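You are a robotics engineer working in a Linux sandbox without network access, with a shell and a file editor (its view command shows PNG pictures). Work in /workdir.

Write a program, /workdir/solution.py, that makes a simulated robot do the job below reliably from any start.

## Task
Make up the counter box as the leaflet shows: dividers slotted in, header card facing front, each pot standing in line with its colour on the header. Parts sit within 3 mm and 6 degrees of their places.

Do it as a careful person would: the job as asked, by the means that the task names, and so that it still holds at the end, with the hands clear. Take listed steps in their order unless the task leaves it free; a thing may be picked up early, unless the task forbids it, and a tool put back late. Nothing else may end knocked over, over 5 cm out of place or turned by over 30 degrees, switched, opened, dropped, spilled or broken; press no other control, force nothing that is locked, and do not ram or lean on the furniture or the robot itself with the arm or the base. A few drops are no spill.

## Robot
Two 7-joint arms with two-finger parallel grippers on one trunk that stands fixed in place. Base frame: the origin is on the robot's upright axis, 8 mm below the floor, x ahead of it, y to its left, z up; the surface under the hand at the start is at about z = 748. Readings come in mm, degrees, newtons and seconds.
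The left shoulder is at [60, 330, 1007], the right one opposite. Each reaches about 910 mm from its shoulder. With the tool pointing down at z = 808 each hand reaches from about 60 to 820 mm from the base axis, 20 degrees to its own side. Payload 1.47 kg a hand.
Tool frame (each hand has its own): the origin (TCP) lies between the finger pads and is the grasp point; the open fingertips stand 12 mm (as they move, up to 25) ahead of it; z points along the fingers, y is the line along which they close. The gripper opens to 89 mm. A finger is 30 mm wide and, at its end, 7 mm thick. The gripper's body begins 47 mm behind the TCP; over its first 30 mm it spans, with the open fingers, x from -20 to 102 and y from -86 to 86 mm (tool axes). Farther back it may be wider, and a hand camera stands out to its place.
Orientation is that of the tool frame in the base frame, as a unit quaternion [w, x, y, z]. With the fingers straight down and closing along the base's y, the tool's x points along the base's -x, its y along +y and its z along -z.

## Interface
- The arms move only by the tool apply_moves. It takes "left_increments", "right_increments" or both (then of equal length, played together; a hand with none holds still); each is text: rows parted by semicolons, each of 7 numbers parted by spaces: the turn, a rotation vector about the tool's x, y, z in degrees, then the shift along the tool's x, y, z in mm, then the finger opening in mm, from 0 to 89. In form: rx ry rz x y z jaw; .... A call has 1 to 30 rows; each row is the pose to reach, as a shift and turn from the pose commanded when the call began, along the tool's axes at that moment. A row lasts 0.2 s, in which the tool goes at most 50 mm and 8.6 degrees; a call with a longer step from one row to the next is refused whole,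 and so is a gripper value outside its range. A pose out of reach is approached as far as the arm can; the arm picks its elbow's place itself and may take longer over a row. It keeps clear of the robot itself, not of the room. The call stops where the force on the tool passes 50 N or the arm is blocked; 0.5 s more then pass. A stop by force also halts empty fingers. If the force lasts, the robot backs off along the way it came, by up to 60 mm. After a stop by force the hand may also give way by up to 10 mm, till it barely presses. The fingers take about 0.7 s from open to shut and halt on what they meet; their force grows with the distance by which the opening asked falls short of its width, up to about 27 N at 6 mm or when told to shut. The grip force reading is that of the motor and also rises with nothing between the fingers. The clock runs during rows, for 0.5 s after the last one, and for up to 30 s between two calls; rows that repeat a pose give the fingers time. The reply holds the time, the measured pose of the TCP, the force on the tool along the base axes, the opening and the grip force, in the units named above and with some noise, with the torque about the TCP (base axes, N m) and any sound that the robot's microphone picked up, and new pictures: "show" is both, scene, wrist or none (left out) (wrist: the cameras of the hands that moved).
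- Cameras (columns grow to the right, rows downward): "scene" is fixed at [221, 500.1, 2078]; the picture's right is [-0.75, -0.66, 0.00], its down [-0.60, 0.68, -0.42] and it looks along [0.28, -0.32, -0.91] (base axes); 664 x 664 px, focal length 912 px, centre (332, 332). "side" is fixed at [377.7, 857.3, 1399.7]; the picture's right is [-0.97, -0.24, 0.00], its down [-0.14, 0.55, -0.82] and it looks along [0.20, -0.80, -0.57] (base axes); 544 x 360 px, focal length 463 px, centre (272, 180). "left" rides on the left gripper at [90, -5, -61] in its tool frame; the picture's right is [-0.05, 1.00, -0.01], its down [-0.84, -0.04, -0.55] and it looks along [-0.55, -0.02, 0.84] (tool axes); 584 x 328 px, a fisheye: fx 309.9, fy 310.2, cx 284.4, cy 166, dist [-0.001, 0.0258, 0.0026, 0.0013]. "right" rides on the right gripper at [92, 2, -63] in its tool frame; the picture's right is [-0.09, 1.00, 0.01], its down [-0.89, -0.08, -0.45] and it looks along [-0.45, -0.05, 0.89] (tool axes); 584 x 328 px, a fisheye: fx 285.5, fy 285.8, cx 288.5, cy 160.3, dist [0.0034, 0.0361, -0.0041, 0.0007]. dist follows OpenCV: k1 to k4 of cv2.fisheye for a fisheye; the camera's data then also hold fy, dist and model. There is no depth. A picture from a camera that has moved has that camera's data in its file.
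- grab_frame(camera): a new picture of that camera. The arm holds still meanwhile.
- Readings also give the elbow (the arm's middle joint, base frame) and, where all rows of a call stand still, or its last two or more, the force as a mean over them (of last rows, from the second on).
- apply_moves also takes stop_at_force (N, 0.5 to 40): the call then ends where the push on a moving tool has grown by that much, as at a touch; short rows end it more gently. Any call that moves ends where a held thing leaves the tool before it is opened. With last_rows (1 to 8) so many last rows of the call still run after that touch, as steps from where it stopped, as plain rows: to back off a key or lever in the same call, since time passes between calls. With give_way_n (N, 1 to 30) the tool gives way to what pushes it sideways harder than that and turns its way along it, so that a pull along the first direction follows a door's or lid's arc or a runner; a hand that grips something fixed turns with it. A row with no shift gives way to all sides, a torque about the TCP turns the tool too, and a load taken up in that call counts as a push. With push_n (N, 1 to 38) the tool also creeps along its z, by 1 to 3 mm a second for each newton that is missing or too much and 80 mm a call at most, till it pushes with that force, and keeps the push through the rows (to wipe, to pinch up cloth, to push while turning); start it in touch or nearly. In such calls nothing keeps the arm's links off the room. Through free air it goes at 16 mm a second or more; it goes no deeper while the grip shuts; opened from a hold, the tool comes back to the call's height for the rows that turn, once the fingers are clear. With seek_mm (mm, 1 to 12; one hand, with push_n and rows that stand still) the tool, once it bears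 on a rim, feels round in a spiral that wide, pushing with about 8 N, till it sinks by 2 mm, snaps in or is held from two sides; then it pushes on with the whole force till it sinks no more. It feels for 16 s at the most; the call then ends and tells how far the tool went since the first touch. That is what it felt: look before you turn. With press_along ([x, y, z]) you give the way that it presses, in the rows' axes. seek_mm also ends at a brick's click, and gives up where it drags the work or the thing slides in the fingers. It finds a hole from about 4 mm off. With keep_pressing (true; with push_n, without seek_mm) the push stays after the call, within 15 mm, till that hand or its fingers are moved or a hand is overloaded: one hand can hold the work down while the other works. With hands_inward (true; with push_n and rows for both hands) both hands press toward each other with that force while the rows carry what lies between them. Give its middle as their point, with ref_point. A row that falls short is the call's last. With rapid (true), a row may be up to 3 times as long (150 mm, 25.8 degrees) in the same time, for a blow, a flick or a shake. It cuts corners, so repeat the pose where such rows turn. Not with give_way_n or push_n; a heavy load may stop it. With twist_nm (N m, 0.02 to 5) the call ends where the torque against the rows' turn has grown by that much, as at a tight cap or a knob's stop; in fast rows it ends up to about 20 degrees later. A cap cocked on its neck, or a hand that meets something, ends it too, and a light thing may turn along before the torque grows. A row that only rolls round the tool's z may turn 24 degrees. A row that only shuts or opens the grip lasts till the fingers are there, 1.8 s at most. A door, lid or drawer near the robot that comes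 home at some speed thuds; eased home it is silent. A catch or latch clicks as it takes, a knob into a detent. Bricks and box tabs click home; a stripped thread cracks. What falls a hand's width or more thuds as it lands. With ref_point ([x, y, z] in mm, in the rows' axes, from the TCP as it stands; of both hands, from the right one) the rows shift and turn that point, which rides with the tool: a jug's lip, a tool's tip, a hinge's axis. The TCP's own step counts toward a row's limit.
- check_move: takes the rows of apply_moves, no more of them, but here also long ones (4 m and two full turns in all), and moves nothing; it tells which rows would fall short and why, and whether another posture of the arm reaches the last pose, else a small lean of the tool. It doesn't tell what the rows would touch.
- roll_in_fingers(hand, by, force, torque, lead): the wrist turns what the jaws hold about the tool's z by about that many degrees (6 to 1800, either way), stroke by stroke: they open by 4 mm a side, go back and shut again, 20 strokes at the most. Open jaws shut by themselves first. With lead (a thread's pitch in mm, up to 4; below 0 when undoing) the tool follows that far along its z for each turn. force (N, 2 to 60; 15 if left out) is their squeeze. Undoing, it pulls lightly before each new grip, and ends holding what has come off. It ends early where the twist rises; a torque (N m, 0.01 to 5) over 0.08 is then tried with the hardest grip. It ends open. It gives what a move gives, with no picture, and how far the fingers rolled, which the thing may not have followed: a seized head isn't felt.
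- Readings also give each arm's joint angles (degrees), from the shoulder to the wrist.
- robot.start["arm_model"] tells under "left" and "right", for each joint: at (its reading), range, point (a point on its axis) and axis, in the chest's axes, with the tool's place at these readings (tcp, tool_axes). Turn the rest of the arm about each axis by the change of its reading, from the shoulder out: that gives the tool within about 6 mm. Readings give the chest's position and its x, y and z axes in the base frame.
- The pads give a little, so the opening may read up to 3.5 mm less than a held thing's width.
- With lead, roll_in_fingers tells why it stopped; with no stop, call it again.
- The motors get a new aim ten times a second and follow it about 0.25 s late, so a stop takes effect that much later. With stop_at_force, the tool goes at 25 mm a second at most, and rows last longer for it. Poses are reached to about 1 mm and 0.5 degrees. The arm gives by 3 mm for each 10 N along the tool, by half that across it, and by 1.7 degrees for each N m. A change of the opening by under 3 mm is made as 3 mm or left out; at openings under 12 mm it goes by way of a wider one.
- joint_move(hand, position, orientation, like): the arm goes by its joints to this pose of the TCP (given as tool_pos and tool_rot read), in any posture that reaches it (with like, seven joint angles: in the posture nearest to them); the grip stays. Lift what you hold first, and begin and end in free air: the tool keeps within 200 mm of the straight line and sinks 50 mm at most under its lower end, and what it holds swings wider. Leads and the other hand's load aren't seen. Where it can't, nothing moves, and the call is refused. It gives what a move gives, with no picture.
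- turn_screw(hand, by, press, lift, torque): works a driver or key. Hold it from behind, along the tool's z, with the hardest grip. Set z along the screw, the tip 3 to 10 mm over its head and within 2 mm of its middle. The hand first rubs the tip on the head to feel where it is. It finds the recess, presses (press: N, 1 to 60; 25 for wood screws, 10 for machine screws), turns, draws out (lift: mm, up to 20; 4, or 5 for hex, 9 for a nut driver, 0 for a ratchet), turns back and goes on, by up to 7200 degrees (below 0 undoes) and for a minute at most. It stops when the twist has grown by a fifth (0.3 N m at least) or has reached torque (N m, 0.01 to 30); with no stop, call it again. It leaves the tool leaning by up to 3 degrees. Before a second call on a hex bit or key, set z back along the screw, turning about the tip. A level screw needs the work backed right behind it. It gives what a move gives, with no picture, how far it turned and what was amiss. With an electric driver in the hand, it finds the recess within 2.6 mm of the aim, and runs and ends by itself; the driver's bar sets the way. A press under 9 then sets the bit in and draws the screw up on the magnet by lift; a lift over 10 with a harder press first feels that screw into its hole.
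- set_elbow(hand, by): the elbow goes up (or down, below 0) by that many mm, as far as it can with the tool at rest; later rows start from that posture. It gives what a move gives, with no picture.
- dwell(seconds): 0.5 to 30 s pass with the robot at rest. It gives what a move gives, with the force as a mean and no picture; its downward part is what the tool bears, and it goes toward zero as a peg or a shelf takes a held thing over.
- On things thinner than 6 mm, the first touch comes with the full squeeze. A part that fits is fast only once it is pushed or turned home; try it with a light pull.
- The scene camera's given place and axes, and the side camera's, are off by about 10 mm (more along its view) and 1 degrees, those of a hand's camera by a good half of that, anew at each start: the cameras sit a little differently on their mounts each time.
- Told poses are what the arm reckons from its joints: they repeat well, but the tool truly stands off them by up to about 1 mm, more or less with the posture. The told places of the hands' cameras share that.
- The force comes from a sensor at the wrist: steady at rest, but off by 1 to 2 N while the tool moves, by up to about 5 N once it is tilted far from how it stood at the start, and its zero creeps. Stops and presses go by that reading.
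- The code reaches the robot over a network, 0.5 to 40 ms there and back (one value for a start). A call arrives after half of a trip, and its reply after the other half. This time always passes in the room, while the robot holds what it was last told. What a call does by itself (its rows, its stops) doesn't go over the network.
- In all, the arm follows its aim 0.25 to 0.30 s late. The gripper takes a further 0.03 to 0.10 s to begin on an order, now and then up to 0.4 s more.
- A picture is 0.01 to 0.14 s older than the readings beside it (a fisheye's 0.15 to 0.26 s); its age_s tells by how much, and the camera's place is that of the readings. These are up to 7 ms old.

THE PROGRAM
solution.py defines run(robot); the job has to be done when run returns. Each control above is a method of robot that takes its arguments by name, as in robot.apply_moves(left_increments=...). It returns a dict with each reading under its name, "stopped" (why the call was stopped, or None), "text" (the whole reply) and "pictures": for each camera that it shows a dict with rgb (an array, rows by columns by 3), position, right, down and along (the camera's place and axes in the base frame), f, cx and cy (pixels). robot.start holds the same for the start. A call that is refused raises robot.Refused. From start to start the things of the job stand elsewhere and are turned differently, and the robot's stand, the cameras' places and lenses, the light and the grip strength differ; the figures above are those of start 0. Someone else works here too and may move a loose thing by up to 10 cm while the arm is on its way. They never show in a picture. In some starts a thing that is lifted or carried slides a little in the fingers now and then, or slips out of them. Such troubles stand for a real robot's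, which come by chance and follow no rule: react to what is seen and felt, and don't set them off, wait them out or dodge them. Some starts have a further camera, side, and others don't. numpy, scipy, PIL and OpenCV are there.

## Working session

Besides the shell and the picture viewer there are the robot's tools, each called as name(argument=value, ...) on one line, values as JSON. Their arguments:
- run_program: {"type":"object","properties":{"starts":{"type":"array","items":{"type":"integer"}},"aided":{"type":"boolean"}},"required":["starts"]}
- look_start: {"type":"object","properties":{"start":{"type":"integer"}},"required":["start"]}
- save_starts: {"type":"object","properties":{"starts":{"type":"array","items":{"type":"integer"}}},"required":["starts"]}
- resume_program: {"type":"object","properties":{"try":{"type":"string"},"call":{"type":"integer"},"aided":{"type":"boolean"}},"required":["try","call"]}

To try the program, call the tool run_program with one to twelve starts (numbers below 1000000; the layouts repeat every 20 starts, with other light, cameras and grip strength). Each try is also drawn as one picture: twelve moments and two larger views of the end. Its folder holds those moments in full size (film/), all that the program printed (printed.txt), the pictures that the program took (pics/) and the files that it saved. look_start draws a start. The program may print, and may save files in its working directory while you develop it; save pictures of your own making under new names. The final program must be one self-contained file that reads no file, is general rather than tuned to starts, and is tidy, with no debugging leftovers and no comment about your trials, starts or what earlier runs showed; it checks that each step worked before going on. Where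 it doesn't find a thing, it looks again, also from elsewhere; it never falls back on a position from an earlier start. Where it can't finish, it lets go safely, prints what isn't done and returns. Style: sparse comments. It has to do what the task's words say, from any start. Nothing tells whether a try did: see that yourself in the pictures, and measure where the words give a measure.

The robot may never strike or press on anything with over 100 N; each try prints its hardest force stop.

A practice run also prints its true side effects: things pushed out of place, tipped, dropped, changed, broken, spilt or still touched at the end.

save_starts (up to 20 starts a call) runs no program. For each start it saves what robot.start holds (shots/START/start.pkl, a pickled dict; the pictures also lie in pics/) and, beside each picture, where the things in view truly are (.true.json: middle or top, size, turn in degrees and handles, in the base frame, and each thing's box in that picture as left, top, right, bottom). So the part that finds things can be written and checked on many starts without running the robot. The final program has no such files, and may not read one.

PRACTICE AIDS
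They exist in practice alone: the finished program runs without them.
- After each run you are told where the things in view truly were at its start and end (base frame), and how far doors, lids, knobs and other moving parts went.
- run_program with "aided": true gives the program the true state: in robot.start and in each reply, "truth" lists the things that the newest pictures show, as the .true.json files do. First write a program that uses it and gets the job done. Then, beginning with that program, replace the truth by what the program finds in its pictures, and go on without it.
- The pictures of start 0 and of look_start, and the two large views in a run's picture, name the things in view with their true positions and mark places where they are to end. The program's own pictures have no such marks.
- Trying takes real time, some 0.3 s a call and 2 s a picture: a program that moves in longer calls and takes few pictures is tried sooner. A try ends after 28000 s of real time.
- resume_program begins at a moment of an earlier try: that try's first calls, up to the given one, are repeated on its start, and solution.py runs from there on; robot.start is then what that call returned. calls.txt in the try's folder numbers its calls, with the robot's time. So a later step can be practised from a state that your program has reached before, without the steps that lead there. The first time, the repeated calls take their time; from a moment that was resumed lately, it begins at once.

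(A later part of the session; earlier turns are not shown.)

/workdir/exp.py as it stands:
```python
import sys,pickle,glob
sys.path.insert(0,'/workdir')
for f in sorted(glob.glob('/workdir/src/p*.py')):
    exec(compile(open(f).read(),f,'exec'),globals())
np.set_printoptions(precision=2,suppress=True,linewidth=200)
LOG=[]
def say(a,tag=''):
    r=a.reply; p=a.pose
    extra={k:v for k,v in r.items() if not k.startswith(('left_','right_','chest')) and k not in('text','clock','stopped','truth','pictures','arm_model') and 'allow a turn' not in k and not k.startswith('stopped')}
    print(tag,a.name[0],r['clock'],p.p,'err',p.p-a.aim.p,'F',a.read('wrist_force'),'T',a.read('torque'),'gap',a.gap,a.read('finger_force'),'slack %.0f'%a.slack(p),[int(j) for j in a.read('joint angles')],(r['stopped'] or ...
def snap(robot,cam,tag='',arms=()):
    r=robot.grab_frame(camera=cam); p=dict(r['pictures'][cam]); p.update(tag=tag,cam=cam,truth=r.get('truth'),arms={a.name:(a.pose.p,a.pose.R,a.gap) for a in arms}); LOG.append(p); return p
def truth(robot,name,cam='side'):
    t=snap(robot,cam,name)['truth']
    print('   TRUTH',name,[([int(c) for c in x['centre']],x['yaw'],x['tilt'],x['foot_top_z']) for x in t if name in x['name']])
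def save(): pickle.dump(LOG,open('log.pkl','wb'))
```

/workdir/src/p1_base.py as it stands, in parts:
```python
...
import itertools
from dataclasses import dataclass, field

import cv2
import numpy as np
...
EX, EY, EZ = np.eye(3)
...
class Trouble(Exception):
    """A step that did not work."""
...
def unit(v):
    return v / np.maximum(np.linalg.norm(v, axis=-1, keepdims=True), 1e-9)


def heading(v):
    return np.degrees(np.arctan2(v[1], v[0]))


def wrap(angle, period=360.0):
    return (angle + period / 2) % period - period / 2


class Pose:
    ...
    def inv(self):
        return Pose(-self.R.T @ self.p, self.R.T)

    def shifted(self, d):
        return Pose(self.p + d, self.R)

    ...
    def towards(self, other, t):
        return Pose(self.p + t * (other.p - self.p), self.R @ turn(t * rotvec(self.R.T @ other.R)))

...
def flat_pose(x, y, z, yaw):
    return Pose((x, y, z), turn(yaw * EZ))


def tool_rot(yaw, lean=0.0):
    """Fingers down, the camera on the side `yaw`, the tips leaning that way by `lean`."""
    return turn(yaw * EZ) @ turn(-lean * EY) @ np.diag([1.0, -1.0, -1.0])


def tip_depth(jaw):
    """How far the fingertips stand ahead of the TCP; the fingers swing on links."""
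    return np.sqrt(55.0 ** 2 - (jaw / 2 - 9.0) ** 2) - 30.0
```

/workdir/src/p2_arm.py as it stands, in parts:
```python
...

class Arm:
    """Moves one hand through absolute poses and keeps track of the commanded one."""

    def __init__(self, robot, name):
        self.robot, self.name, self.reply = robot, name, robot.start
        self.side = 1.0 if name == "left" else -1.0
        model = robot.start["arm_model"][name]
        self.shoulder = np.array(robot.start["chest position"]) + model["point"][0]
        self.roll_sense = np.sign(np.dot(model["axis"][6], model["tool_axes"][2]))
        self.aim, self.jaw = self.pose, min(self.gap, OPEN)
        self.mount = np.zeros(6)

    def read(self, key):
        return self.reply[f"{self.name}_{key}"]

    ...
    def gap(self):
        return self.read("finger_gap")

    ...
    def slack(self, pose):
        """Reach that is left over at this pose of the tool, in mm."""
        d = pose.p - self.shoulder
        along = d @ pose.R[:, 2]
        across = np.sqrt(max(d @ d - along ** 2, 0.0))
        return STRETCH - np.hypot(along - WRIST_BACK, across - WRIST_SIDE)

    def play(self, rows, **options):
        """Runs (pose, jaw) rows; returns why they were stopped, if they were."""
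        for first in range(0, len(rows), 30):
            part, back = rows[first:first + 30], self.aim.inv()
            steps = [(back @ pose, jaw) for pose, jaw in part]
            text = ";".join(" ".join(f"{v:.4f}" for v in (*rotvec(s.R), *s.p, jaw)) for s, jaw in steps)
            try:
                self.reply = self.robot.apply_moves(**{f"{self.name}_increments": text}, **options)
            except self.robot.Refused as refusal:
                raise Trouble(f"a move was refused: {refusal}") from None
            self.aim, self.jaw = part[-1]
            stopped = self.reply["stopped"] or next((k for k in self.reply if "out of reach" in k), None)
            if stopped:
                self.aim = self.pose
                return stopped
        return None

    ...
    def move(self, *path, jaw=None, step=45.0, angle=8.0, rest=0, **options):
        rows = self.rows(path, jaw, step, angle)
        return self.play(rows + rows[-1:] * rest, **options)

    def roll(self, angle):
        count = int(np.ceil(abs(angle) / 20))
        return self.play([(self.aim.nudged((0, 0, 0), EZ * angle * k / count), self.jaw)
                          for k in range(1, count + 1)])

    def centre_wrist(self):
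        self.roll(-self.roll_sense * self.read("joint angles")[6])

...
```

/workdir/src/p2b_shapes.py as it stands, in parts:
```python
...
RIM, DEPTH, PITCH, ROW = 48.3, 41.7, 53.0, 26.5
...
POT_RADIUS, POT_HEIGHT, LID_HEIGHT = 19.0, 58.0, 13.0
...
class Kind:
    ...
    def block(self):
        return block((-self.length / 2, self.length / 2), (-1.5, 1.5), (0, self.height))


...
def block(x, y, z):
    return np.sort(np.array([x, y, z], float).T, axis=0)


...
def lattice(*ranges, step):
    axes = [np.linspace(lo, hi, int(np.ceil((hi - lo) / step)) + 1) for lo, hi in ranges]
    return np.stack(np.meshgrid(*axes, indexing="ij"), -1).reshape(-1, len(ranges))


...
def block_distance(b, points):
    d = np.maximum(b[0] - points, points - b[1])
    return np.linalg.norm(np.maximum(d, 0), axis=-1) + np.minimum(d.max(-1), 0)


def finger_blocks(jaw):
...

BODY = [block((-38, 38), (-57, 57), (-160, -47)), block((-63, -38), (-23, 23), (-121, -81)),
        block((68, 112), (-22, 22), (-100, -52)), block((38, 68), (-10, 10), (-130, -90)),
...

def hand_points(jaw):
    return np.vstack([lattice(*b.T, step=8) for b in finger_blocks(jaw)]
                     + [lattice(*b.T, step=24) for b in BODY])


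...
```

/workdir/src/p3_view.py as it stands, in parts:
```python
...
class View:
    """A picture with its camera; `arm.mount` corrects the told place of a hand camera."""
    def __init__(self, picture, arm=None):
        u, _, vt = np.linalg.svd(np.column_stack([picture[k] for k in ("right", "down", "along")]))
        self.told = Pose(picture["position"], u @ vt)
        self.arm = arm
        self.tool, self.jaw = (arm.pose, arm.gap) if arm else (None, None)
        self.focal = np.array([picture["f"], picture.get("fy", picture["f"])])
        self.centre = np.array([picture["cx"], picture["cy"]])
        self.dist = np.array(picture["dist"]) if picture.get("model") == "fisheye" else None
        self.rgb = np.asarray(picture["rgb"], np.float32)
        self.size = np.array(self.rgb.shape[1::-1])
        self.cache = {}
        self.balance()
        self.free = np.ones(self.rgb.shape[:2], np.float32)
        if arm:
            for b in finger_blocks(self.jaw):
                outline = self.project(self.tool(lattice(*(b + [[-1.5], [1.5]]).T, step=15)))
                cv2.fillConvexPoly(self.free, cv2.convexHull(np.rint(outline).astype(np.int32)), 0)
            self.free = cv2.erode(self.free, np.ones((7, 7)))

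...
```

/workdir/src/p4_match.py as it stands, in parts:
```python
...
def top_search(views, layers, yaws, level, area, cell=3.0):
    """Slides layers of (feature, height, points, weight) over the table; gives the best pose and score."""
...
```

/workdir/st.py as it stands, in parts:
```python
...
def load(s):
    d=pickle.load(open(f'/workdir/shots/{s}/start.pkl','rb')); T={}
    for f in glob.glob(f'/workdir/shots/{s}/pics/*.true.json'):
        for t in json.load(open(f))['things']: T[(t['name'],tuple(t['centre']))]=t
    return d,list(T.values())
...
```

View /workdir/tmp/a.png

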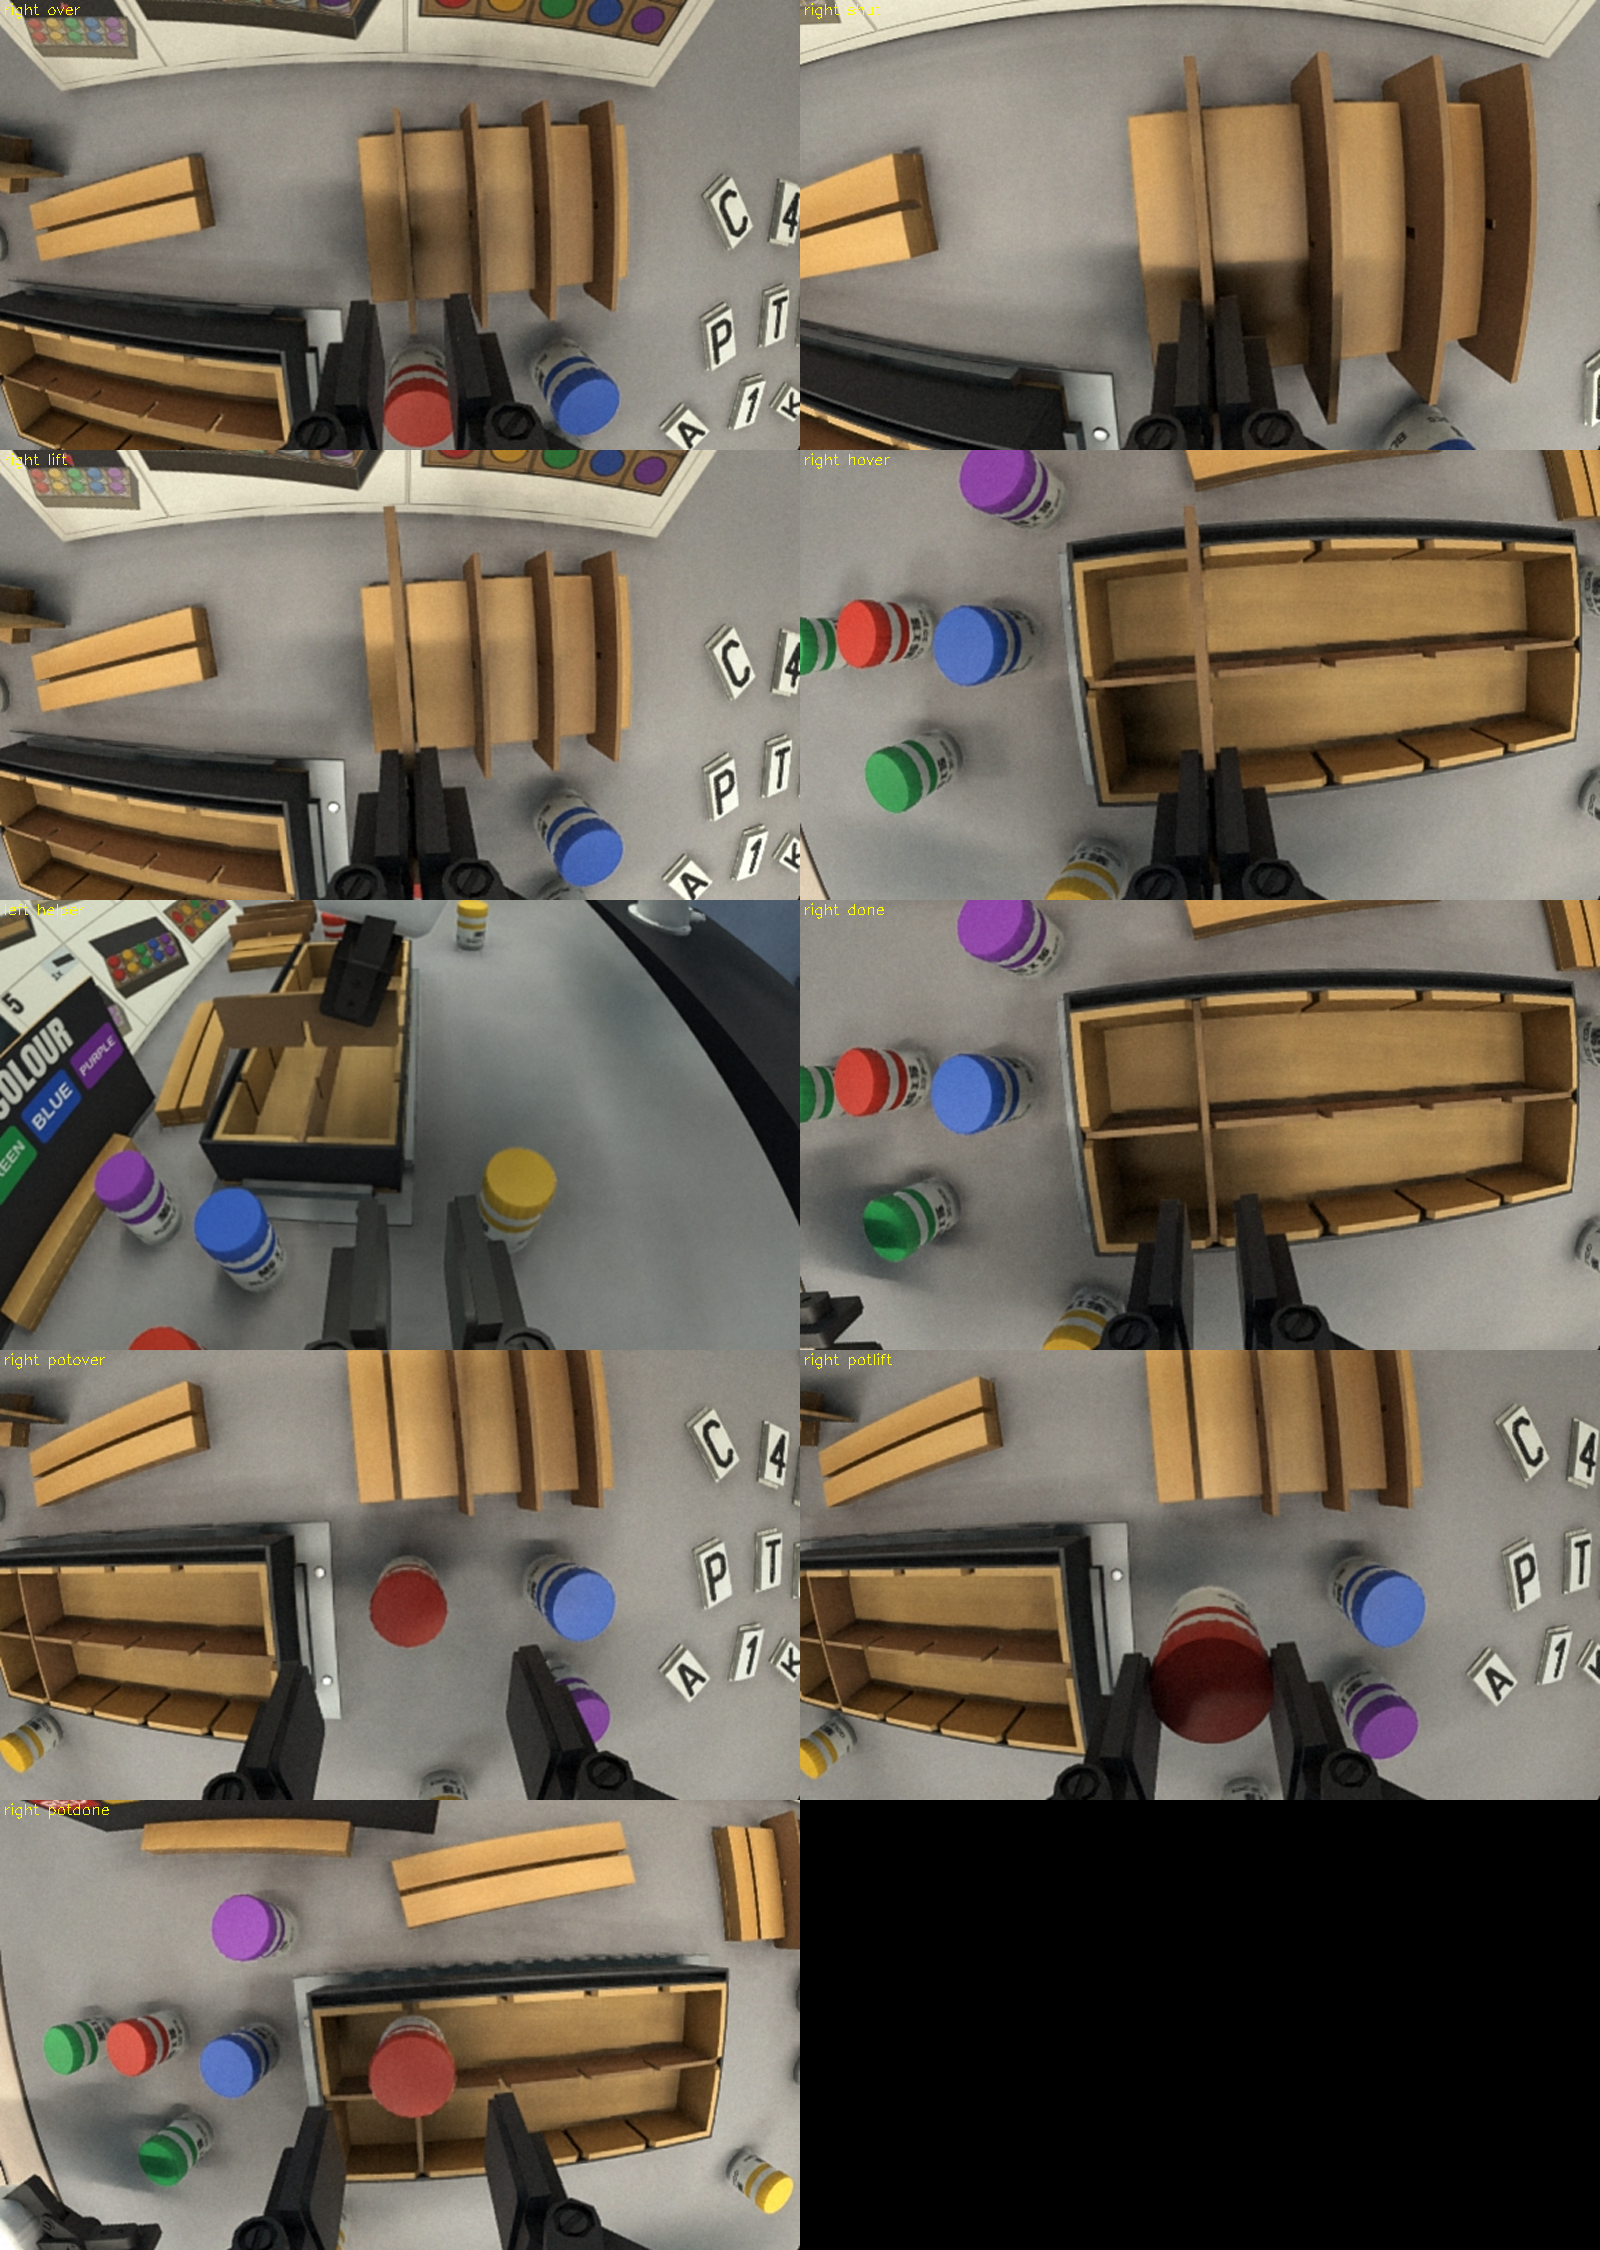

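```bash
cd /workdir && cat > t2.py <<'EOF'
from st import *
class FR:
    def __init__(s,d): s.start=d
B=pickle.load(open('tmp/boxes.pkl','rb'))
def grip(kind,off,s,lean,depth,jaw=3):
    Rt=tool_rot(0 if s>0 else 180,lean); return Pose(np.array([off,0,kind.height-depth])-Rt[:,2]*tip_depth(jaw),Rt)
for s in range(20):
    d,T=load(s); rb=FR(d); arms={h:Arm(rb,h) for h in('left','right')}
    box=flat_pose(*B[s]); table=box.p[2]-RIM
    o=f'{s:2d} box {box.p[0]:.0f},{box.p[1]:.0f} '
    for kind,nm,seat in((LONG,'long',box@flat_pose(0,0,-DEPTH,90)),(HEADER,'head',box@flat_pose(60,0,-DEPTH,90))):
        t=[t for t in T if nm in t['name']]
        if not t: o+=f'| {nm} ?'; continue
        t=t[0]; c=t['centre']; yaw=wrap(t['yaw']-90,180)+90
        card=flat_pose(c[0],c[1],table+6,yaw)
        o+=f'| {nm} {c[0]:.0f},{c[1]:.0f},{yaw-90:.0f}: '
        for h,a in arms.items():
            best=[-999]*4
            for off in np.arange(-100,101,20):
                for lean in range(-50,51,5):
                    g=grip(kind,off,1,lean,17)
                    p=min(a.slack((card@g).shifted(EZ*z)) for z in(0,15)); q=min(a.slack((seat@g).shifted(EZ*z)) for z in (0,50))
                    best=np.maximum(best,[p,q,min(p,q),min(p,q) if abs(off)<45 and abs(lean)<31 else -999])
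            o+=f'{h[0]} {best[0]:4.0f} {best[1]:4.0f} {best[2]:4.0f} {best[3]:4.0f} '
    print(o)
EOF
python t2.py
```

```text
 0 box 606,78 | long 744,78,5: l   64  160   64   52 r    5  187    5  -13 | head 815,257,-16: l  -22   96  -22  -29 r  -16  130  -16 -105 
 1 box 631,2 | long 748,15,1: l   39  140   39   25 r   28  161   28   13 | head 822,204,-4: l  -46   78  -46  -51 r  -53  102  -53 -113 
 2 box 639,14 | long 806,73,-1: l  -26  143  -26  -29 r  -25  143  -25  -53 | head 916,147,-28: l -118   80 -118 -126 r  -28   82  -28 -123 
 3 box 636,-20 | long 754,-6,-11: l  -21  123  -21  -21 r   84  168   84   45 | head 839,210,-9: l  -71   60  -71  -75 r  -48  107  -48 -119 
 4 box 622,-110 | long 737,-149,-15: l  -54  121  -54  -61 r  112  179  112   92 | head 860,37,20: l   27   63   27  -33 r -154  115 -154 -158 
 5 box 566,15 | long 717,37,19: l  160  218  160  109 r  -16  213  -16  -16 | head 742,229,13: l   82  154   82   70 r  -71  151  -71 -101 
 6 box 597,-166 | long 725,-172,-13: l  -39  123  -39  -54 r  111  205  111   99 | head 842,19,24: l   62   66   62  -10 r -138  140 -138 -142 
 7 box 598,-7 | long 749,-18,-14: l  -28  201  -28  -28 r  104  167  104   61 | head 827,233,-4: l  -51  141  -51  -56 r  -67  104  -67 -130 
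 8 box 618,-26 | long 762,-84,-6: l  -20  133  -20  -35 r   50  193   50   37 | head 823,199,-9: l  -56   69  -56  -61 r  -30  132  -30 -100 
 9 box 624,-40 | long 748,0,10: l   85  167   85   47 r  -10  147  -10  -11 | head 784,182,10: l   36  107   36   23 r  -81   82  -81 -109 
10 box 610,-135 | long 739,-147,-12: l  -40  103  -40  -54 r   97  210   97   82 | head 838,69,0: l  -54   42  -54  -65 r  -60  145  -60  -91 
11 box 638,-20 | long 772,7,-20: l  -55  116  -55  -55 r  106  169  106   47 | head 880,147,6: l  -72   54  -72  -82 r -145  111 -145 -171 
12 box 600,-12 | long 712,-23,-8: l   30  190   30   25 r  112  174  112   82 | head 775,196,23: l  110  129  110   70 r -140  110 -140 -145 
13 box 619,-123 | long 754,-152,3: l   18  103   18  -28 r   22  198   22   22 | head 887,28,-10: l -143   43 -143 -148 r  -53  134  -53  -99 
14 box 623,-200 | long 776,-254,1: l  -45   58  -45 -100 r    7  196    7    7 | head 871,-54,-10: l -142   -1 -142 -149 r  -35  132  -35  -69 
15 box 619,-24 | long 739,-31,-5: l   16  140   16    6 r   69  183   69   49 | head 845,159,-5: l  -73   78  -73  -79 r  -58  122  -58 -113 
16 box 616,-113 | long 754,-114,-10: l  -38  113  -38  -49 r   76  196   76   59 | head 821,109,-4: l  -51   54  -51  -56 r  -28  132  -28  -75 
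17 box 643,-4 | long 761,-14,-4: l    1  120    1   -8 r   41  157   41   21 | head 824,161,2: l  -34   58  -34  -39 r  -73   98  -73 -113 
18 box 622,-30 | long 759,-47,-8: l  -20  131  -20  -27 r   65  187   65   41 | head 843,102,20: l   42   67   42   -8 r -160  126 -160 -165 
19 box 602,97 | long 744,124,18: l  125  204  125   93 r  -66  140  -66  -67 | head 768,374,0: l   12  139   12    6 r  -93   79  -93 -166 
```

```bash
cd /workdir && python - <<'EOF'
import re
s=open('src/p2b_shapes.py').read()
s=s.replace('''def hand_points(jaw):
    return np.vstack([lattice(*b.T, step=8) for b in finger_blocks(jaw)]
                     + [lattice(*b.T, step=24) for b in BODY])
''','''def skin(blocks, step):
    """Points on the surfaces of the blocks."""
    filled = [(b, lattice(*b.T, step=step)) for b in blocks]
    return np.vstack([points[block_distance(b, points) > -1e-6] for b, points in filled])


@lru_cache(maxsize=None)
def hand_points(jaw):
    return np.vstack([skin(finger_blocks(jaw), 7.5), skin(BODY, 16)])


@dataclass(eq=False)
class Thing:
    """A rigid thing: blocks in the frame `pose`."""
    name: str
    pose: Pose
    blocks: list


def clearance(points, things, enough=25.0):
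    least = enough
    for thing in things:
        local, bounds = thing.pose.inv()(points), np.vstack(thing.blocks)
        near = local[np.all((local > bounds.min(0) - enough) & (local < bounds.max(0) + enough), axis=1)]
        if len(near):
            least = min(least, *(block_distance(b, near).min() for b in thing.blocks))
    return least
''')
s=s.replace('''BODY = [block''','''POT = [block((-a, a), (-b, b), (0, POT_HEIGHT)) for a, b in ((19, 8), (15, 15), (8, 19))]
BOX = [block((-60, 66), (-139, 139), (-RIM, 0))]
BODY = [block''')
open('src/p2b_shapes.py','w').write(s)
s=open('src/p1_base.py').read()
s=s.replace("from dataclasses import dataclass, field\n","from dataclasses import dataclass\nfrom functools import lru_cache\n")
s=s.replace('''def tip_depth''','''def tool_yaw(R):
    return wrap(heading(R[:, 1]) + 90)


def tip_depth''')
open('src/p1_base.py','w').write(s)
s=open('src/p2_arm.py').read()
s=s.replace('''        self.mount = np.zeros(6)
''','''        self.mount = np.zeros(6)
        self.lens = self.pose.inv() @ told_camera(robot.start["pictures"][name])
''')
s=s.replace('''class Arm:''','''def told_camera(picture):
    u, _, vt = np.linalg.svd(np.column_stack([picture[k] for k in ("right", "down", "along")]))
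    return Pose(picture["position"], u @ vt)


class Arm:''')
s=s.replace('''    def play(self''','''    def within_reach(self, pose, margin=10.0):
        """The pose, drawn towards the shoulder as far as it has to be."""
        inward = unit((self.shoulder - pose.p) * [1, 1, 0])
        for _ in range(80):
            if self.slack(pose) >= margin:
                break
            pose = pose.shifted(4 * inward)
        return pose

    def bearing(self, point):
        return heading(point - self.shoulder)

    def eye_pose(self, target, yaw, tilt, distance):
        """The tool pose whose camera looks at `target`, `tilt` degrees from straight down towards `yaw`."""
        along = self.lens.R[:, 2]
        R = tool_rot(yaw, tilt + np.degrees(np.arctan2(-along[0], along[2])))
        return Pose(target - R @ (distance * along + self.lens.p), R)

    def play(self''')
open('src/p2_arm.py','w').write(s)
s=open('src/p3_view.py').read()
s=s.replace('''        u, _, vt = np.linalg.svd(np.column_stack([picture[k] for k in ("right", "down", "along")]))
        self.told = Pose(picture["position"], u @ vt)
        self.arm = arm
''','''        self.told, self.arm = told_camera(picture), arm
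''')
open('src/p3_view.py','w').write(s)
EOF
cat > src/p6_bench.py <<'EOF'


# ---------------------------------------------------------------- the bench

TABLE_GUESS = 745.0
WORK_AREA = ((380, 980), (-700, 600))


class Bench:
    """Both arms, what is known to stand on the table, and moves through free air."""

    def __init__(self, robot):
        self.robot = robot
        self.arms = [Arm(robot, name) for name in ("left", "right")]
        self.things = []
        self.box = Thing("box", flat_pose(600, 0, TABLE_GUESS + RIM, 0), BOX)

    def other(self, arm):
        return self.arms[arm is self.arms[0]]

    def table(self, arm=None):
        return (arm.box if arm else self.box.pose).p[2] - RIM

    def obstacles(self, *but):
        top = Thing("table", flat_pose(0, 0, self.table(), 0), [block((-2000, 2000), (-2000, 2000), (-100, 0))])
        return [thing for thing in (top, self.box, *self.things) if thing not in but]

    def look(self, arm):
        return View(self.robot.grab_frame(camera=arm.name)["pictures"][arm.name], arm)

    def route(self, arm, goal, rise):
        """Up, across and down; the wrist never turns through its far stop."""
        level = max(arm.aim.p[2], goal.p[2]) + rise
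        if rise < 0:
            stops = [arm.aim, goal]
        else:
            stops = [pose.shifted((level - pose.p[2]) * EZ) for pose in (arm.aim, goal)]
        yaws = [tool_yaw(pose.R) for pose in stops]
        if abs(yaws[1] - yaws[0]) > 120:
            stops.insert(1, Pose((stops[0].p + stops[1].p) / 2, tool_rot(np.mean(yaws), 15)))
        path, here = [], arm.aim
        for stop in (*stops, goal):
            far, turned = here.gap(stop)
            count = int(np.ceil(max(far / 20, turned / 7.5) - 1e-6))
            path += [here.towards(stop, k / count) for k in range(1, count + 1)]
            here = stop
        margin = min(10.0, arm.slack(goal), arm.slack(arm.aim))
        return [arm.within_reach(pose, margin) for pose in path] or [goal]

    def travel(self, arm, goal, jaw=None, rest=2):
        """Takes the lowest way on which the hand and its load pass everything."""
        points = hand_points(round(arm.gap if jaw is None else max(jaw, arm.gap)))
        if arm.load:
            points = np.vstack([points, arm.hold(skin(arm.load.blocks, 10))])
        things = self.obstacles(arm.load)
        needed = min(20.0, *(clearance(pose(points), things) for pose in (arm.aim, goal))) - 1
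        ways = []
        for rise in (-1, 0, 25, 50, 80, 120):
            path = self.route(arm, goal, rise)
            ways.append((min(clearance(pose(points), things) for pose in path), path))
            if ways[-1][0] >= needed:
                break
        stopped = arm.glide(max(ways, key=lambda way: way[0])[1], jaw, rest)
        if stopped:
            raise Trouble(f"the {arm.name} arm was stopped on its way: {stopped}")

    def park(self, arm):
        self.travel(arm, Pose((340, arm.side * 560, self.table() + 240), tool_rot(arm.side * 20, 5)), rest=0)

    def view_from(self, arm, target, yaw, tilt, distance):
        """Looks at the target, more slantwise and more from the shoulder's side if the reach asks for it."""
        for _ in range(12):
            pose = arm.eye_pose(target, yaw, tilt, distance)
            if arm.slack(pose) > 15:
                break
            yaw, tilt = yaw + 0.15 * wrap(arm.bearing(target) - yaw), min(tilt + 4, 50)
        self.travel(arm, arm.within_reach(pose))
        return self.look(arm)

    def find_box(self):
        by_name = {arm.name: arm for arm in self.arms}
        views = [View(picture, by_name.get(name)) for name, picture in self.robot.start["pictures"].items()]
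        self.box.pose, _ = top_search(views, BOX_LAYERS, np.arange(-40, 41, 2), TABLE_GUESS + RIM, WORK_AREA)
EOF
python - <<'EOF'
s=open('/workdir/src/p2_arm.py').read()
s=s.replace('''    def roll(self''','''    def glide(self, path, jaw=None, rest=0):
        """Follows closely spaced poses, with as few rows as the step limits allow."""
        kept = [self.aim]
        for pose, following in zip(path, path[1:]):
            far, turned = kept[-1].gap(following)
            if far > 41 or turned > 8:
                kept.append(pose)
        return self.move(*kept[1:], path[-1], jaw=jaw, rest=rest)

    def roll(self''')
s=s.replace('''        self.mount = np.zeros(6)
''','''        self.mount, self.box = np.zeros(6), None
        self.load, self.hold = None, None
''')
open('/workdir/src/p2_arm.py','w').write(s)
EOF
cat > solution.py <<'EOF'
import sys
sys.path.insert(0,'/workdir')
from exp import *
class B(Bench):
    tag=''
    def look(self,arm):
        p=snap(self.robot,arm.name,self.tag,self.arms); p['joints']=arm.read('joint angles'); p['elbow']=arm.read('elbow')
        say(arm,self.tag)
        return View(p,arm)
def run(robot):
    b=B(robot); b.find_box(); print(b.box.pose.p,b.box.pose.yaw)
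    for a in b.arms: a.centre_wrist()
    try:
      for a in b.arms[::-1]: b.park(a); say(a,'park')
      for c in robot.start['pictures']:
        if c not in('left','right'): snap(robot,c,'fixed',b.arms)
      for a in b.arms:
        c=b.box.pose.p; rad=a.bearing(c); t=b.table()
        b.tag='cal'
        for dy,tilt,D in ((0,10,270),(-55,15,220),(0,-15,200),(55,15,220),(0,30,200)):
            b.view_from(a,c,np.clip(rad*0.6+dy,-100,100),tilt,D)
        b.tag='sur'
        for x,y,tilt in ((790,110,25),(790,390,25),(560,430,5),(520,170,0)):
            tg=np.array([x,y*a.side+c[1],t+30]); b.view_from(a,tg,0.4*a.bearing(tg),tilt,350)
        b.park(a); say(a,'park')
    finally:
      LOG.append(dict(tag='meta',cam='',box=(b.box.pose.p,b.box.pose.yaw),start={k:v for k,v in robot.start.items()}))
      save()
EOF
```

```text
(no output)
```

run_program(starts=[0,14], aided=true)

```text
start 0: the program ran to its end; ended at 64 s after 44 calls; force stops 0; side effects: none; picture: runs/008_start0/film.png
truly, at the start (base frame, mm): long divider middle [744.0, 78.0, 773.0], turned 95.0 degrees; short divider middle [727.0, -124.0, 773.0], turned -180.0 degrees; short divider middle [727.0, -160.0, 773.0], turned -180.0 degrees; short divider middle [727.0, -196.0, 773.0], turned -180.0 degrees; short divider middle [727.0, -232.0, 773.0], turned 180.0 degrees; header card middle [815.0, 257.0, 817.0], turned -106.0 degrees; red bolt pot middle [672.0, 351.0, 777.0], turned -114.0 degrees; red bolt pot middle [629.0, -125.0, 777.0], turned -72.0 degrees; gold bolt pot middle [464.0, -139.0, 777.0], turned -39.0 degrees; gold bolt pot middle [503.0, 254.0, 777.0], turned 1.0 degrees; green bolt pot middle [587.0, 354.0, 777.0], turned 60.0 degrees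; green bolt pot middle [679.0, 426.0, 777.0], turned 136.0 degrees; blue bolt pot middle [623.0, -215.0, 777.0], turned 116.0 degrees; blue bolt pot middle [651.0, 275.0, 777.0], turned 168.0 degrees; purple bolt pot middle [731.0, 248.0, 777.0], turned -164.0 degrees; purple bolt pot middle [550.0, -220.0, 777.0], turned -108.0 degrees
truly, at the end (base frame, mm): long divider middle [744.0, 78.0, 773.0], turned 95.0 degrees; short divider middle [727.0, -124.0, 773.0], turned -180.0 degrees; short divider middle [727.0, -160.0, 773.0], turned -180.0 degrees; short divider middle [727.0, -196.0, 773.0], turned -180.0 degrees; short divider middle [727.0, -232.0, 773.0], turned 180.0 degrees; header card middle [815.0, 257.0, 817.0], turned -106.0 degrees; red bolt pot middle [672.0, 351.0, 777.0], turned -114.0 degrees; red bolt pot middle [629.0, -125.0, 777.0], turned -72.0 degrees; gold bolt pot middle [464.0, -139.0, 777.0], turned -39.0 degrees; gold bolt pot middle [503.0, 254.0, 777.0], turned 1.0 degrees; green bolt pot middle [587.0, 354.0, 777.0], turned 60.0 degrees; green bolt pot middle [679.0, 426.0, 777.0], turned 136.0 degrees; blue bolt pot middle [623.0, -215.0, 777.0], turned 116.0 degrees; blue bolt pot middle [651.0, 275.0, 777.0], turned 168.0 degrees; purple bolt pot middle [731.0, 248.0, 777.0], turned -164.0 degrees; purple bolt pot middle [550.0, -220.0, 777.0], turned -108.0 degrees
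 gap 88.7 0.1 slack 159 [13, 34, 41, 99, -73, 78, 124]  
cal l 25.0 [530.4  91.  858.8] err [-0.11 -0.27 -0.39] F [0.1, 0.0, 0.1] T [-0.01, 0.01, 0.0] gap 88.7 0.0 slack 359 [-9, 11, 39, 140, -151, 37, 156]  
sur l 27.0 [645.6 187.  984.3] err [ 0.1  -0.06  0.2 ] F [0.0, -0.1, -0.1] T [0.0, -0.02, 0.01] gap 88.7 0.0 slack 291 [-16, 7, 26, 119, -122, 8, 123]  
sur l 29.4 [647.9 445.5 984. ] err [ 0.3   0.24 -0.1 ] F [0.0, -0.3, 0.0] T [0.01, -0.01, 0.03] gap 88.7 0.1 slack 296 [-70, 17, 57, 112, -161, -1, 144]  
sur l 31.3 [ 498.4  487.7 1020.6] err [-0.45  0.23 -0.09] F [-0.1, -0.3, 0.2] T [0.03, 0.0, 0.02] gap 88.7 0.0 slack 346 [-104, -13, 63, 118, -131, -42, 119]  
sur l 33.7 [ 477.   238.8 1025.3] err [-0.13 -0.24 -0.01] F [-0.1, -0.2, -0.1] T [0.02, -0.02, 0.02] gap 88.7 0.1 slack 355 [-79, -41, 60, 123, -121, -56, 135]  
park l 36.1 [340.1 559.6 984.7] err [ 0.1 -0.4 -0.3] F [-0.1, -0.2, 0.4] T [0.04, -0.03, 0.01] gap 88.7 0.1 slack 305 [-148, -20, 91, 110, -154, -67, 133]  
cal r 40.4 [545.7  37.8 955.1] err [-0.3   0.48  0.67] F [0.4, -0.1, 0.2] T [0.0, 0.09, 0.03] gap 88.7 0.1 slack 230 [40, 9, -3, 121, -32, 15, 44]  
cal r 43.0 [542.1 117.  899.1] err [0.06 0.74 0.65] F [0.0, -0.2, 0.3] T [0.03, 0.04, 0.02] gap 88.7 0.0 slack 83 [64, 40, -13, 79, -37, 63, 105]  
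cal r 45.8 [598.3  62.8 906.9] err [0.1  0.72 0.54] F [0.1, -0.2, 0.1] T [0.03, 0.02, 0.01] gap 88.7 0.1 slack 91 [28, 33, 10, 84, -11, 51, 21]  
cal r 48.6 [608.7  -1.9 898.9] err [0.14 0.94 0.45] F [0.8, 0.0, 0.3] T [-0.03, 0.12, 0.08] gap 88.7 0.1 slack 179 [-23, 36, 54, 110, 13, 22, -69]  
cal r 51.2 [530.4  35.7 856.4] err [-0.14  0.71  0.2 ] F [0.9, 0.1, 0.8] T [-0.04, 0.18, 0.04] gap 88.7 0.0 slack 289 [9, 44, 49, 125, 46, -58, -45]  
sur r 53.2 [640.2 -70.7 982.5] err [0.09 0.41 0.62] F [0.5, 0.1, 0.7] T [-0.02, 0.16, 0.01] gap 88.7 0.1 slack 242 [0, 28, 48, 103, 89, -40, -85]  
sur r 55.6 [ 635.9 -328.   982. ] err [0.16 1.01 0.12] F [0.4, 0.1, 0.6] T [0.0, 0.13, 0.01] gap 88.7 0.1 slack 306 [-54, 6, 65, 134, 51, -14, -49]  
sur r 57.8 [ 485.1 -365.7 1022.2] err [-0.25  0.43 -0.03] F [0.0, 0.0, 0.3] T [0.0, 0.03, -0.01] gap 88.7 0.2 slack 352 [-59, -45, 45, 144, 55, 48, -44]  
sur r 60.2 [ 471.7 -116.9 1028.1] err [-0.03  0.16  0.33] F [0.2, -0.2, 0.3] T [0.01, 0.07, 0.03] gap 88.7 0.0 slack 291 [-48, -54, 61, 132, 55, 59, -21]  
park r 64.0 [ 341.4 -559.6  984.5] err [ 1.4  0.4 -0.5] F [-0.1, -0.1, 0.0] T [0.0, 0.0, 0.0] gap 88.7 0.1 slack 304 [-80, -30, 34, 138, 21, 65, -38]

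start 14: the program ran to its end; ended at 63 s after 44 calls; force stops 0; side effects: none; picture: runs/008_start14/film.png
truly, at the start (base frame, mm): long divider middle [776.0, -254.0, 770.0], turned 91.0 degrees; short divider middle [729.0, -451.0, 770.0], turned 158.0 degrees; short divider middle [715.0, -484.0, 770.0], turned 158.0 degrees; short divider middle [702.0, -518.0, 770.0], turned 158.0 degrees; short divider middle [688.0, -551.0, 770.0], turned 158.0 degrees; header card middle [871.0, -54.0, 814.0], turned -100.0 degrees; red bolt pot middle [711.0, 99.0, 774.0], turned -71.0 degrees; red bolt pot middle [609.0, -401.0, 774.0], turned -60.0 degrees; gold bolt pot middle [477.0, -348.0, 774.0], turned -36.0 degrees; gold bolt pot middle [646.0, 61.0, 774.0], turned 15.0 degrees; green bolt pot middle [557.0, -17.0, 774.0], turned -26.0 degrees; green bolt pot middle [781.0, 42.0, 774.0], turned 118.0 degrees; blue bolt pot middle [611.0, -492.0, 774.0], turned 117.0 degrees; blue bolt pot middle [682.0, 18.0, 774.0], turned 52.0 degrees; purple bolt pot middle [751.0, -23.0, 774.0], turned 130.0 degrees; purple bolt pot middle [470.0, -484.0, 774.0], turned -174.0 degrees
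truly, at the end (base frame, mm): long divider middle [776.0, -254.0, 770.0], turned 91.0 degrees; short divider middle [729.0, -451.0, 770.0], turned 158.0 degrees; short divider middle [715.0, -484.0, 770.0], turned 158.0 degrees; short divider middle [702.0, -518.0, 770.0], turned 158.0 degrees; short divider middle [688.0, -551.0, 770.0], turned 158.0 degrees; header card middle [871.0, -54.0, 814.0], turned -100.0 degrees; red bolt pot middle [711.0, 99.0, 774.0], turned -71.0 degrees; red bolt pot middle [609.0, -401.0, 774.0], turned -60.0 degrees; gold bolt pot middle [477.0, -348.0, 774.0], turned -36.0 degrees; gold bolt pot middle [646.0, 61.0, 774.0], turned 15.0 degrees; green bolt pot middle [557.0, -17.0, 774.0], turned -26.0 degrees; green bolt pot middle [781.0, 42.0, 774.0], turned 118.0 degrees; blue bolt pot middle [611.0, -492.0, 774.0], turned 117.0 degrees; blue bolt pot middle [682.0, 18.0, 774.0], turned 52.0 degrees; purple bolt pot middle [751.0, -23.0, 774.0], turned 130.0 degrees; purple bolt pot middle [470.0, -484.0, 774.0], turned -174.0 degrees
46, -70, 75, 102]  
cal l 24.9 [ 550.4 -181.2  858. ] err [ 0.6   0.4  -0.58] F [0.5, -0.1, -0.7] T [-0.02, -0.05, -0.02] gap 88.7 0.0 slack 180 [39, 36, 10, 100, -130, 30, 138]  
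sur l 26.9 [649.4 -80.7 983.8] err [-0.21  0.32  0.5 ] F [0.4, 0.1, -0.1] T [-0.01, 0.02, -0.04] gap 88.7 0.0 slack 166 [30, 25, 6, 97, -91, 22, 102]  
sur l 29.3 [647.8 181.1 983.3] err [-0.41  0.73  0.  ] F [0.2, -0.1, -0.3] T [0.0, -0.03, 0.01] gap 88.7 0.0 slack 289 [12, 7, -1, 117, -130, 7, 133]  
sur l 31.1 [ 496.9  214.6 1019. ] err [-0.78  0.37 -0.11] F [0.3, -0.1, -0.3] T [0.01, 0.01, 0.0] gap 88.7 0.1 slack 363 [35, -28, -20, 148, -41, 23, 42]  
sur l 33.5 [ 478.2  -40.2 1023.7] err [-0.38 -0.15  0.14] F [0.3, 0.3, 0.0] T [-0.03, 0.05, -0.04] gap 88.7 0.1 slack 234 [46, -2, -1, 122, -30, 34, 51]  
park l 37.3 [338.8 560.3 985.8] err [-1.2  0.3  0.8] F [0.0, 0.3, -0.4] T [-0.04, -0.02, -0.01] gap 88.7 0.0 slack 305 [21, -43, -50, 137, -33, 71, 9]  
cal r 40.5 [ 561.1 -205.5  953.9] err [-0.36  0.74 -0.07] F [0.4, -0.2, 0.8] T [0.02, 0.15, 0.04] gap 88.7 0.1 slack 353 [-37, -9, 53, 149, 4, -8, 6]  
cal r 43.1 [ 592.7 -153.   899.5] err [0.32 0.45 0.2 ] F [0.0, 0.3, 0.6] T [0.01, 0.04, -0.01] gap 88.7 0.0 slack 207 [-79, -65, 99, 116, 23, 38, 66]  
cal r 45.9 [ 617.  -200.9  899.6] err [-0.34  0.73  0.19] F [0.0, -0.1, 0.7] T [0.01, 0.04, 0.0] gap 88.7 0.0 slack 223 [-117, -18, 129, 120, 24, 28, -10]  
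cal r 48.7 [ 587.1 -265.   899.9] err [-0.34  0.09  0.6 ] F [1.4, -0.7, 0.1] T [0.1, 0.17, 0.19] gap 88.7 0.1 slack 272 [-151, -13, 141, 125, 77, 56, -124]  
cal r 52.7 [ 545.1 -210.6  861.5] err [-0.8  -0.09  0.53] F [1.1, -0.3, 0.7] T [0.03, 0.19, 0.08] gap 88.7 0.0 slack 383 [-67, -78, 101, 147, 163, 39, -85]  
sur r 54.7 [ 650.4 -305.7  985.8] err [0.02 0.28 0.34] F [0.7, -0.1, 0.6] T [0.02, 0.16, 0.03] gap 88.7 0.0 slack 308 [-91, -66, 84, 130, 127, 42, -73]  
sur r 57.0 [ 653.7 -565.1  984.9] err [-0.39  0.57 -0.56] F [0.4, 0.0, 0.6] T [0.02, 0.13, 0.01] gap 88.7 0.0 slack 256 [-129, -61, 87, 122, 127, 58, -87]  
sur r 58.9 [ 505.4 -611.8 1020.4] err [-0.38  0.82 -0.1 ] F [0.2, 0.0, 0.9] T [0.02, 0.12, 0.01] gap 88.7 0.0 slack 294 [-126, -57, 67, 129, 90, 71, -76]  
sur r 61.2 [ 482.6 -363.  1024.8] err [-0.6   0.65  0.08] F [0.1, 0.1, 0.5] T [0.01, 0.07, 0.0] gap 88.7 0.1 slack 370 [-86, -79, 53, 145, 82, 80, -55]  
park r 63.2 [ 338.9 -559.8  985. ] err [-1.1  0.2  0. ] F [-0.1, -0.1, 0.3] T [0.02, 0.0, 0.0] gap 88.7 0.0 slack 305 [-118, -59, 56, 135, 50, 86, -63]
```

```bash
cd /workdir && python - <<'EOF'
import pickle,numpy as np
np.set_printoptions(precision=3,suppress=True,linewidth=200)
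for s in (0,14):
    L=pickle.load(open(f'runs/008_start{s}/log.pkl','rb'))
    for p in L:
        if 'joints' in p: print(s,p['cam'][0],p['tag'],np.round(p['joints']).astype(int),np.round(p['elbow']).astype(int))
m=L[-1]['start']['arm_model']
for h in m:
    print(h); 
    for k,v in m[h].items(): print(' ',k,np.array(v).tolist())
EOF
python - <<'EOF'
import pickle,cv2,numpy as np
L=[p for p in pickle.load(open('/workdir/runs/008_start14/log.pkl','rb')) if p['cam'] in('left','right')]
ims=[p['rgb'][...,::-1] for p in L]
cv2.imwrite('/workdir/tmp/a.png',np.vstack([np.hstack(ims[i:i+3]) for i in range(0,18,3)]))
EOF
```

```text
0 l cal [-17  -2  39 136 -62   5  68] [ 102  309 1301]
0 l cal [-69  72  84 126 -56  29 -30] [ 211  572 1091]
0 l cal [-29  34  64 109 -50  46  44] [ 243  378 1237]
0 l cal [ 13  34  42 100 -74  78 125] [ 244  250 1227]
0 l cal [ -10   11   40  141 -151   37  157] [ 161  313 1286]
0 l sur [ -16    8   27  120 -123    8  124] [ 149  331 1291]
0 l sur [ -71   17   58  112 -162   -2  144] [ 140  424 1278]
0 l sur [-104  -14   64  119 -131  -42  120] [ 117  298 1297]
0 l sur [ -80  -42   60  123 -122  -57  135] [  73  149 1243]
0 r cal [ 40  10  -3 121 -33  16  44] [ 140 -267 1287]
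0 r cal [ 64  40 -13  80 -37  64 106] [ 170 -129 1197]
0 r cal [ 29  34  11  84 -11  52  21] [ 235 -222 1222]
0 r cal [-23  37  54 110  14  23 -70] [ 260 -370 1224]
0 r cal [ 10  44  50 126  47 -59 -46] [ 279 -253 1193]
0 r sur [  0  29  48 103  90 -41 -85] [ 232 -290 1247]
0 r sur [-55   7  65 134  52 -15 -50] [ 131 -348 1295]
0 r sur [-60 -46  46 145  55  49 -44] [  -1 -151 1237]
0 r sur [-48 -54  61 132  56  60 -22] [ -54 -132 1198]
14 l cal [ 21  34  32  93 -71  30  72] [ 236  231 1226]
14 l cal [-17  73  73  90 -51  27 -28] [ 347  364 1079]
14 l cal [ 24  57  42  60 -51  55  39] [ 290  188 1132]
14 l cal [ 56  64  16  46 -70  76 102] [ 208   86 1091]
14 l cal [  40   37   11  100 -130   31  138] [ 220  184 1212]
14 l sur [ 31  26   7  98 -92  22 102] [ 207  236 1248]
14 l sur [  12    8   -1  118 -130    7  134] [ 150  312 1290]
14 l sur [ 35 -28 -20 149 -41  24  42] [  -8  400 1288]
14 l sur [ 47  -3  -1 122 -30  34  51] [  87  303 1302]
14 r cal [-37 -10  54 149   5  -8   7] [  71 -286 1301]
14 r cal [-79 -66  99 117  23  38  67] [  60  -54 1119]
14 r cal [-117  -19  129  120   24   29  -10] [ 154 -236 1274]
14 r cal [-151  -14  141  126   78   57 -125] [ 171 -306 1282]
14 r cal [-67 -78 101 148 164  40 -85] [  -5  -44 1057]
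14 r sur [-92 -66  85 130 127  42 -74] [ 119  -65 1128]
14 r sur [-130  -61   88  122  127   59  -88] [ 264 -166 1150]
14 r sur [-126  -57   67  130   91   72  -77] [ 239 -170 1183]
14 r sur [-86 -80  53 145  82  80 -56] [  82  -45 1091]
left
  at [6.1, 18.35, 31.63, 85.67, -9.65, 78.67, -141.64]
  range [[-175.0, 175.0], [-116.0, 118.0], [-175.0, 175.0], [-3.0, 181.0], [-175.0, 175.0], [-95.0, 178.0], [-175.0, 175.0]]
  point [[60.0, 330.0, 0.0], [60.0, 330.0, 0.0], [151.7, 320.2, 278.1], [191.0, 288.3, 264.0], [474.3, 81.0, 271.9], [474.3, 81.0, 271.9], [534.0, 33.8, 175.0]]
  axis [[0.0, 0.0, -1.0], [0.1062, 0.9943, 0.0], [-0.313, 0.0334, -0.9492], [0.5853, 0.7938, -0.1651], [-0.7694, 0.608, 0.1956], [0.6199, 0.7847, -0.0007], [-0.0002, 0.001, 1.0]]
  slides [False, False, False, False, False, False, False]
  tcp [534.0, 33.7, 25.2]
  tool_axes [[-1.0, -0.0008, -0.0002], [-0.0008, 1.0, -0.001], [0.0002, -0.001, -1.0]]
right
  at [-60.2, -26.05, 29.42, 119.01, 12.26, 84.07, 145.15]
  range [[-175.0, 175.0], [-116.0, 118.0], [-175.0, 175.0], [-3.0, 181.0], [-175.0, 175.0], [-95.0, 178.0], [-175.0, 175.0]]
  point [[60.0, -330.0, 0.0], [60.0, -330.0, 0.0], [-4.0, -218.3, 263.2], [38.8, -241.2, 283.3], [335.1, -425.3, 323.9], [335.1, -425.3, 323.9], [397.6, -468.9, 227.1]]
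  axis [[0.0, 0.0, 1.0], [0.8678, 0.4969, 0.0], [-0.2183, 0.3812, 0.8984], [0.5366, 0.8158, -0.2157], [0.8187, -0.5653, -0.1011], [0.5678, 0.8232, -0.0045], [-0.0008, -0.005, -1.0]]
  slides [False, False, False, False, False, False, False]
  tcp [397.4, -469.6, 77.3]
  tool_axes [[-1.0, -0.0044, 0.0008], [-0.0044, 1.0, -0.005], [-0.0008, -0.005, -1.0]]
```

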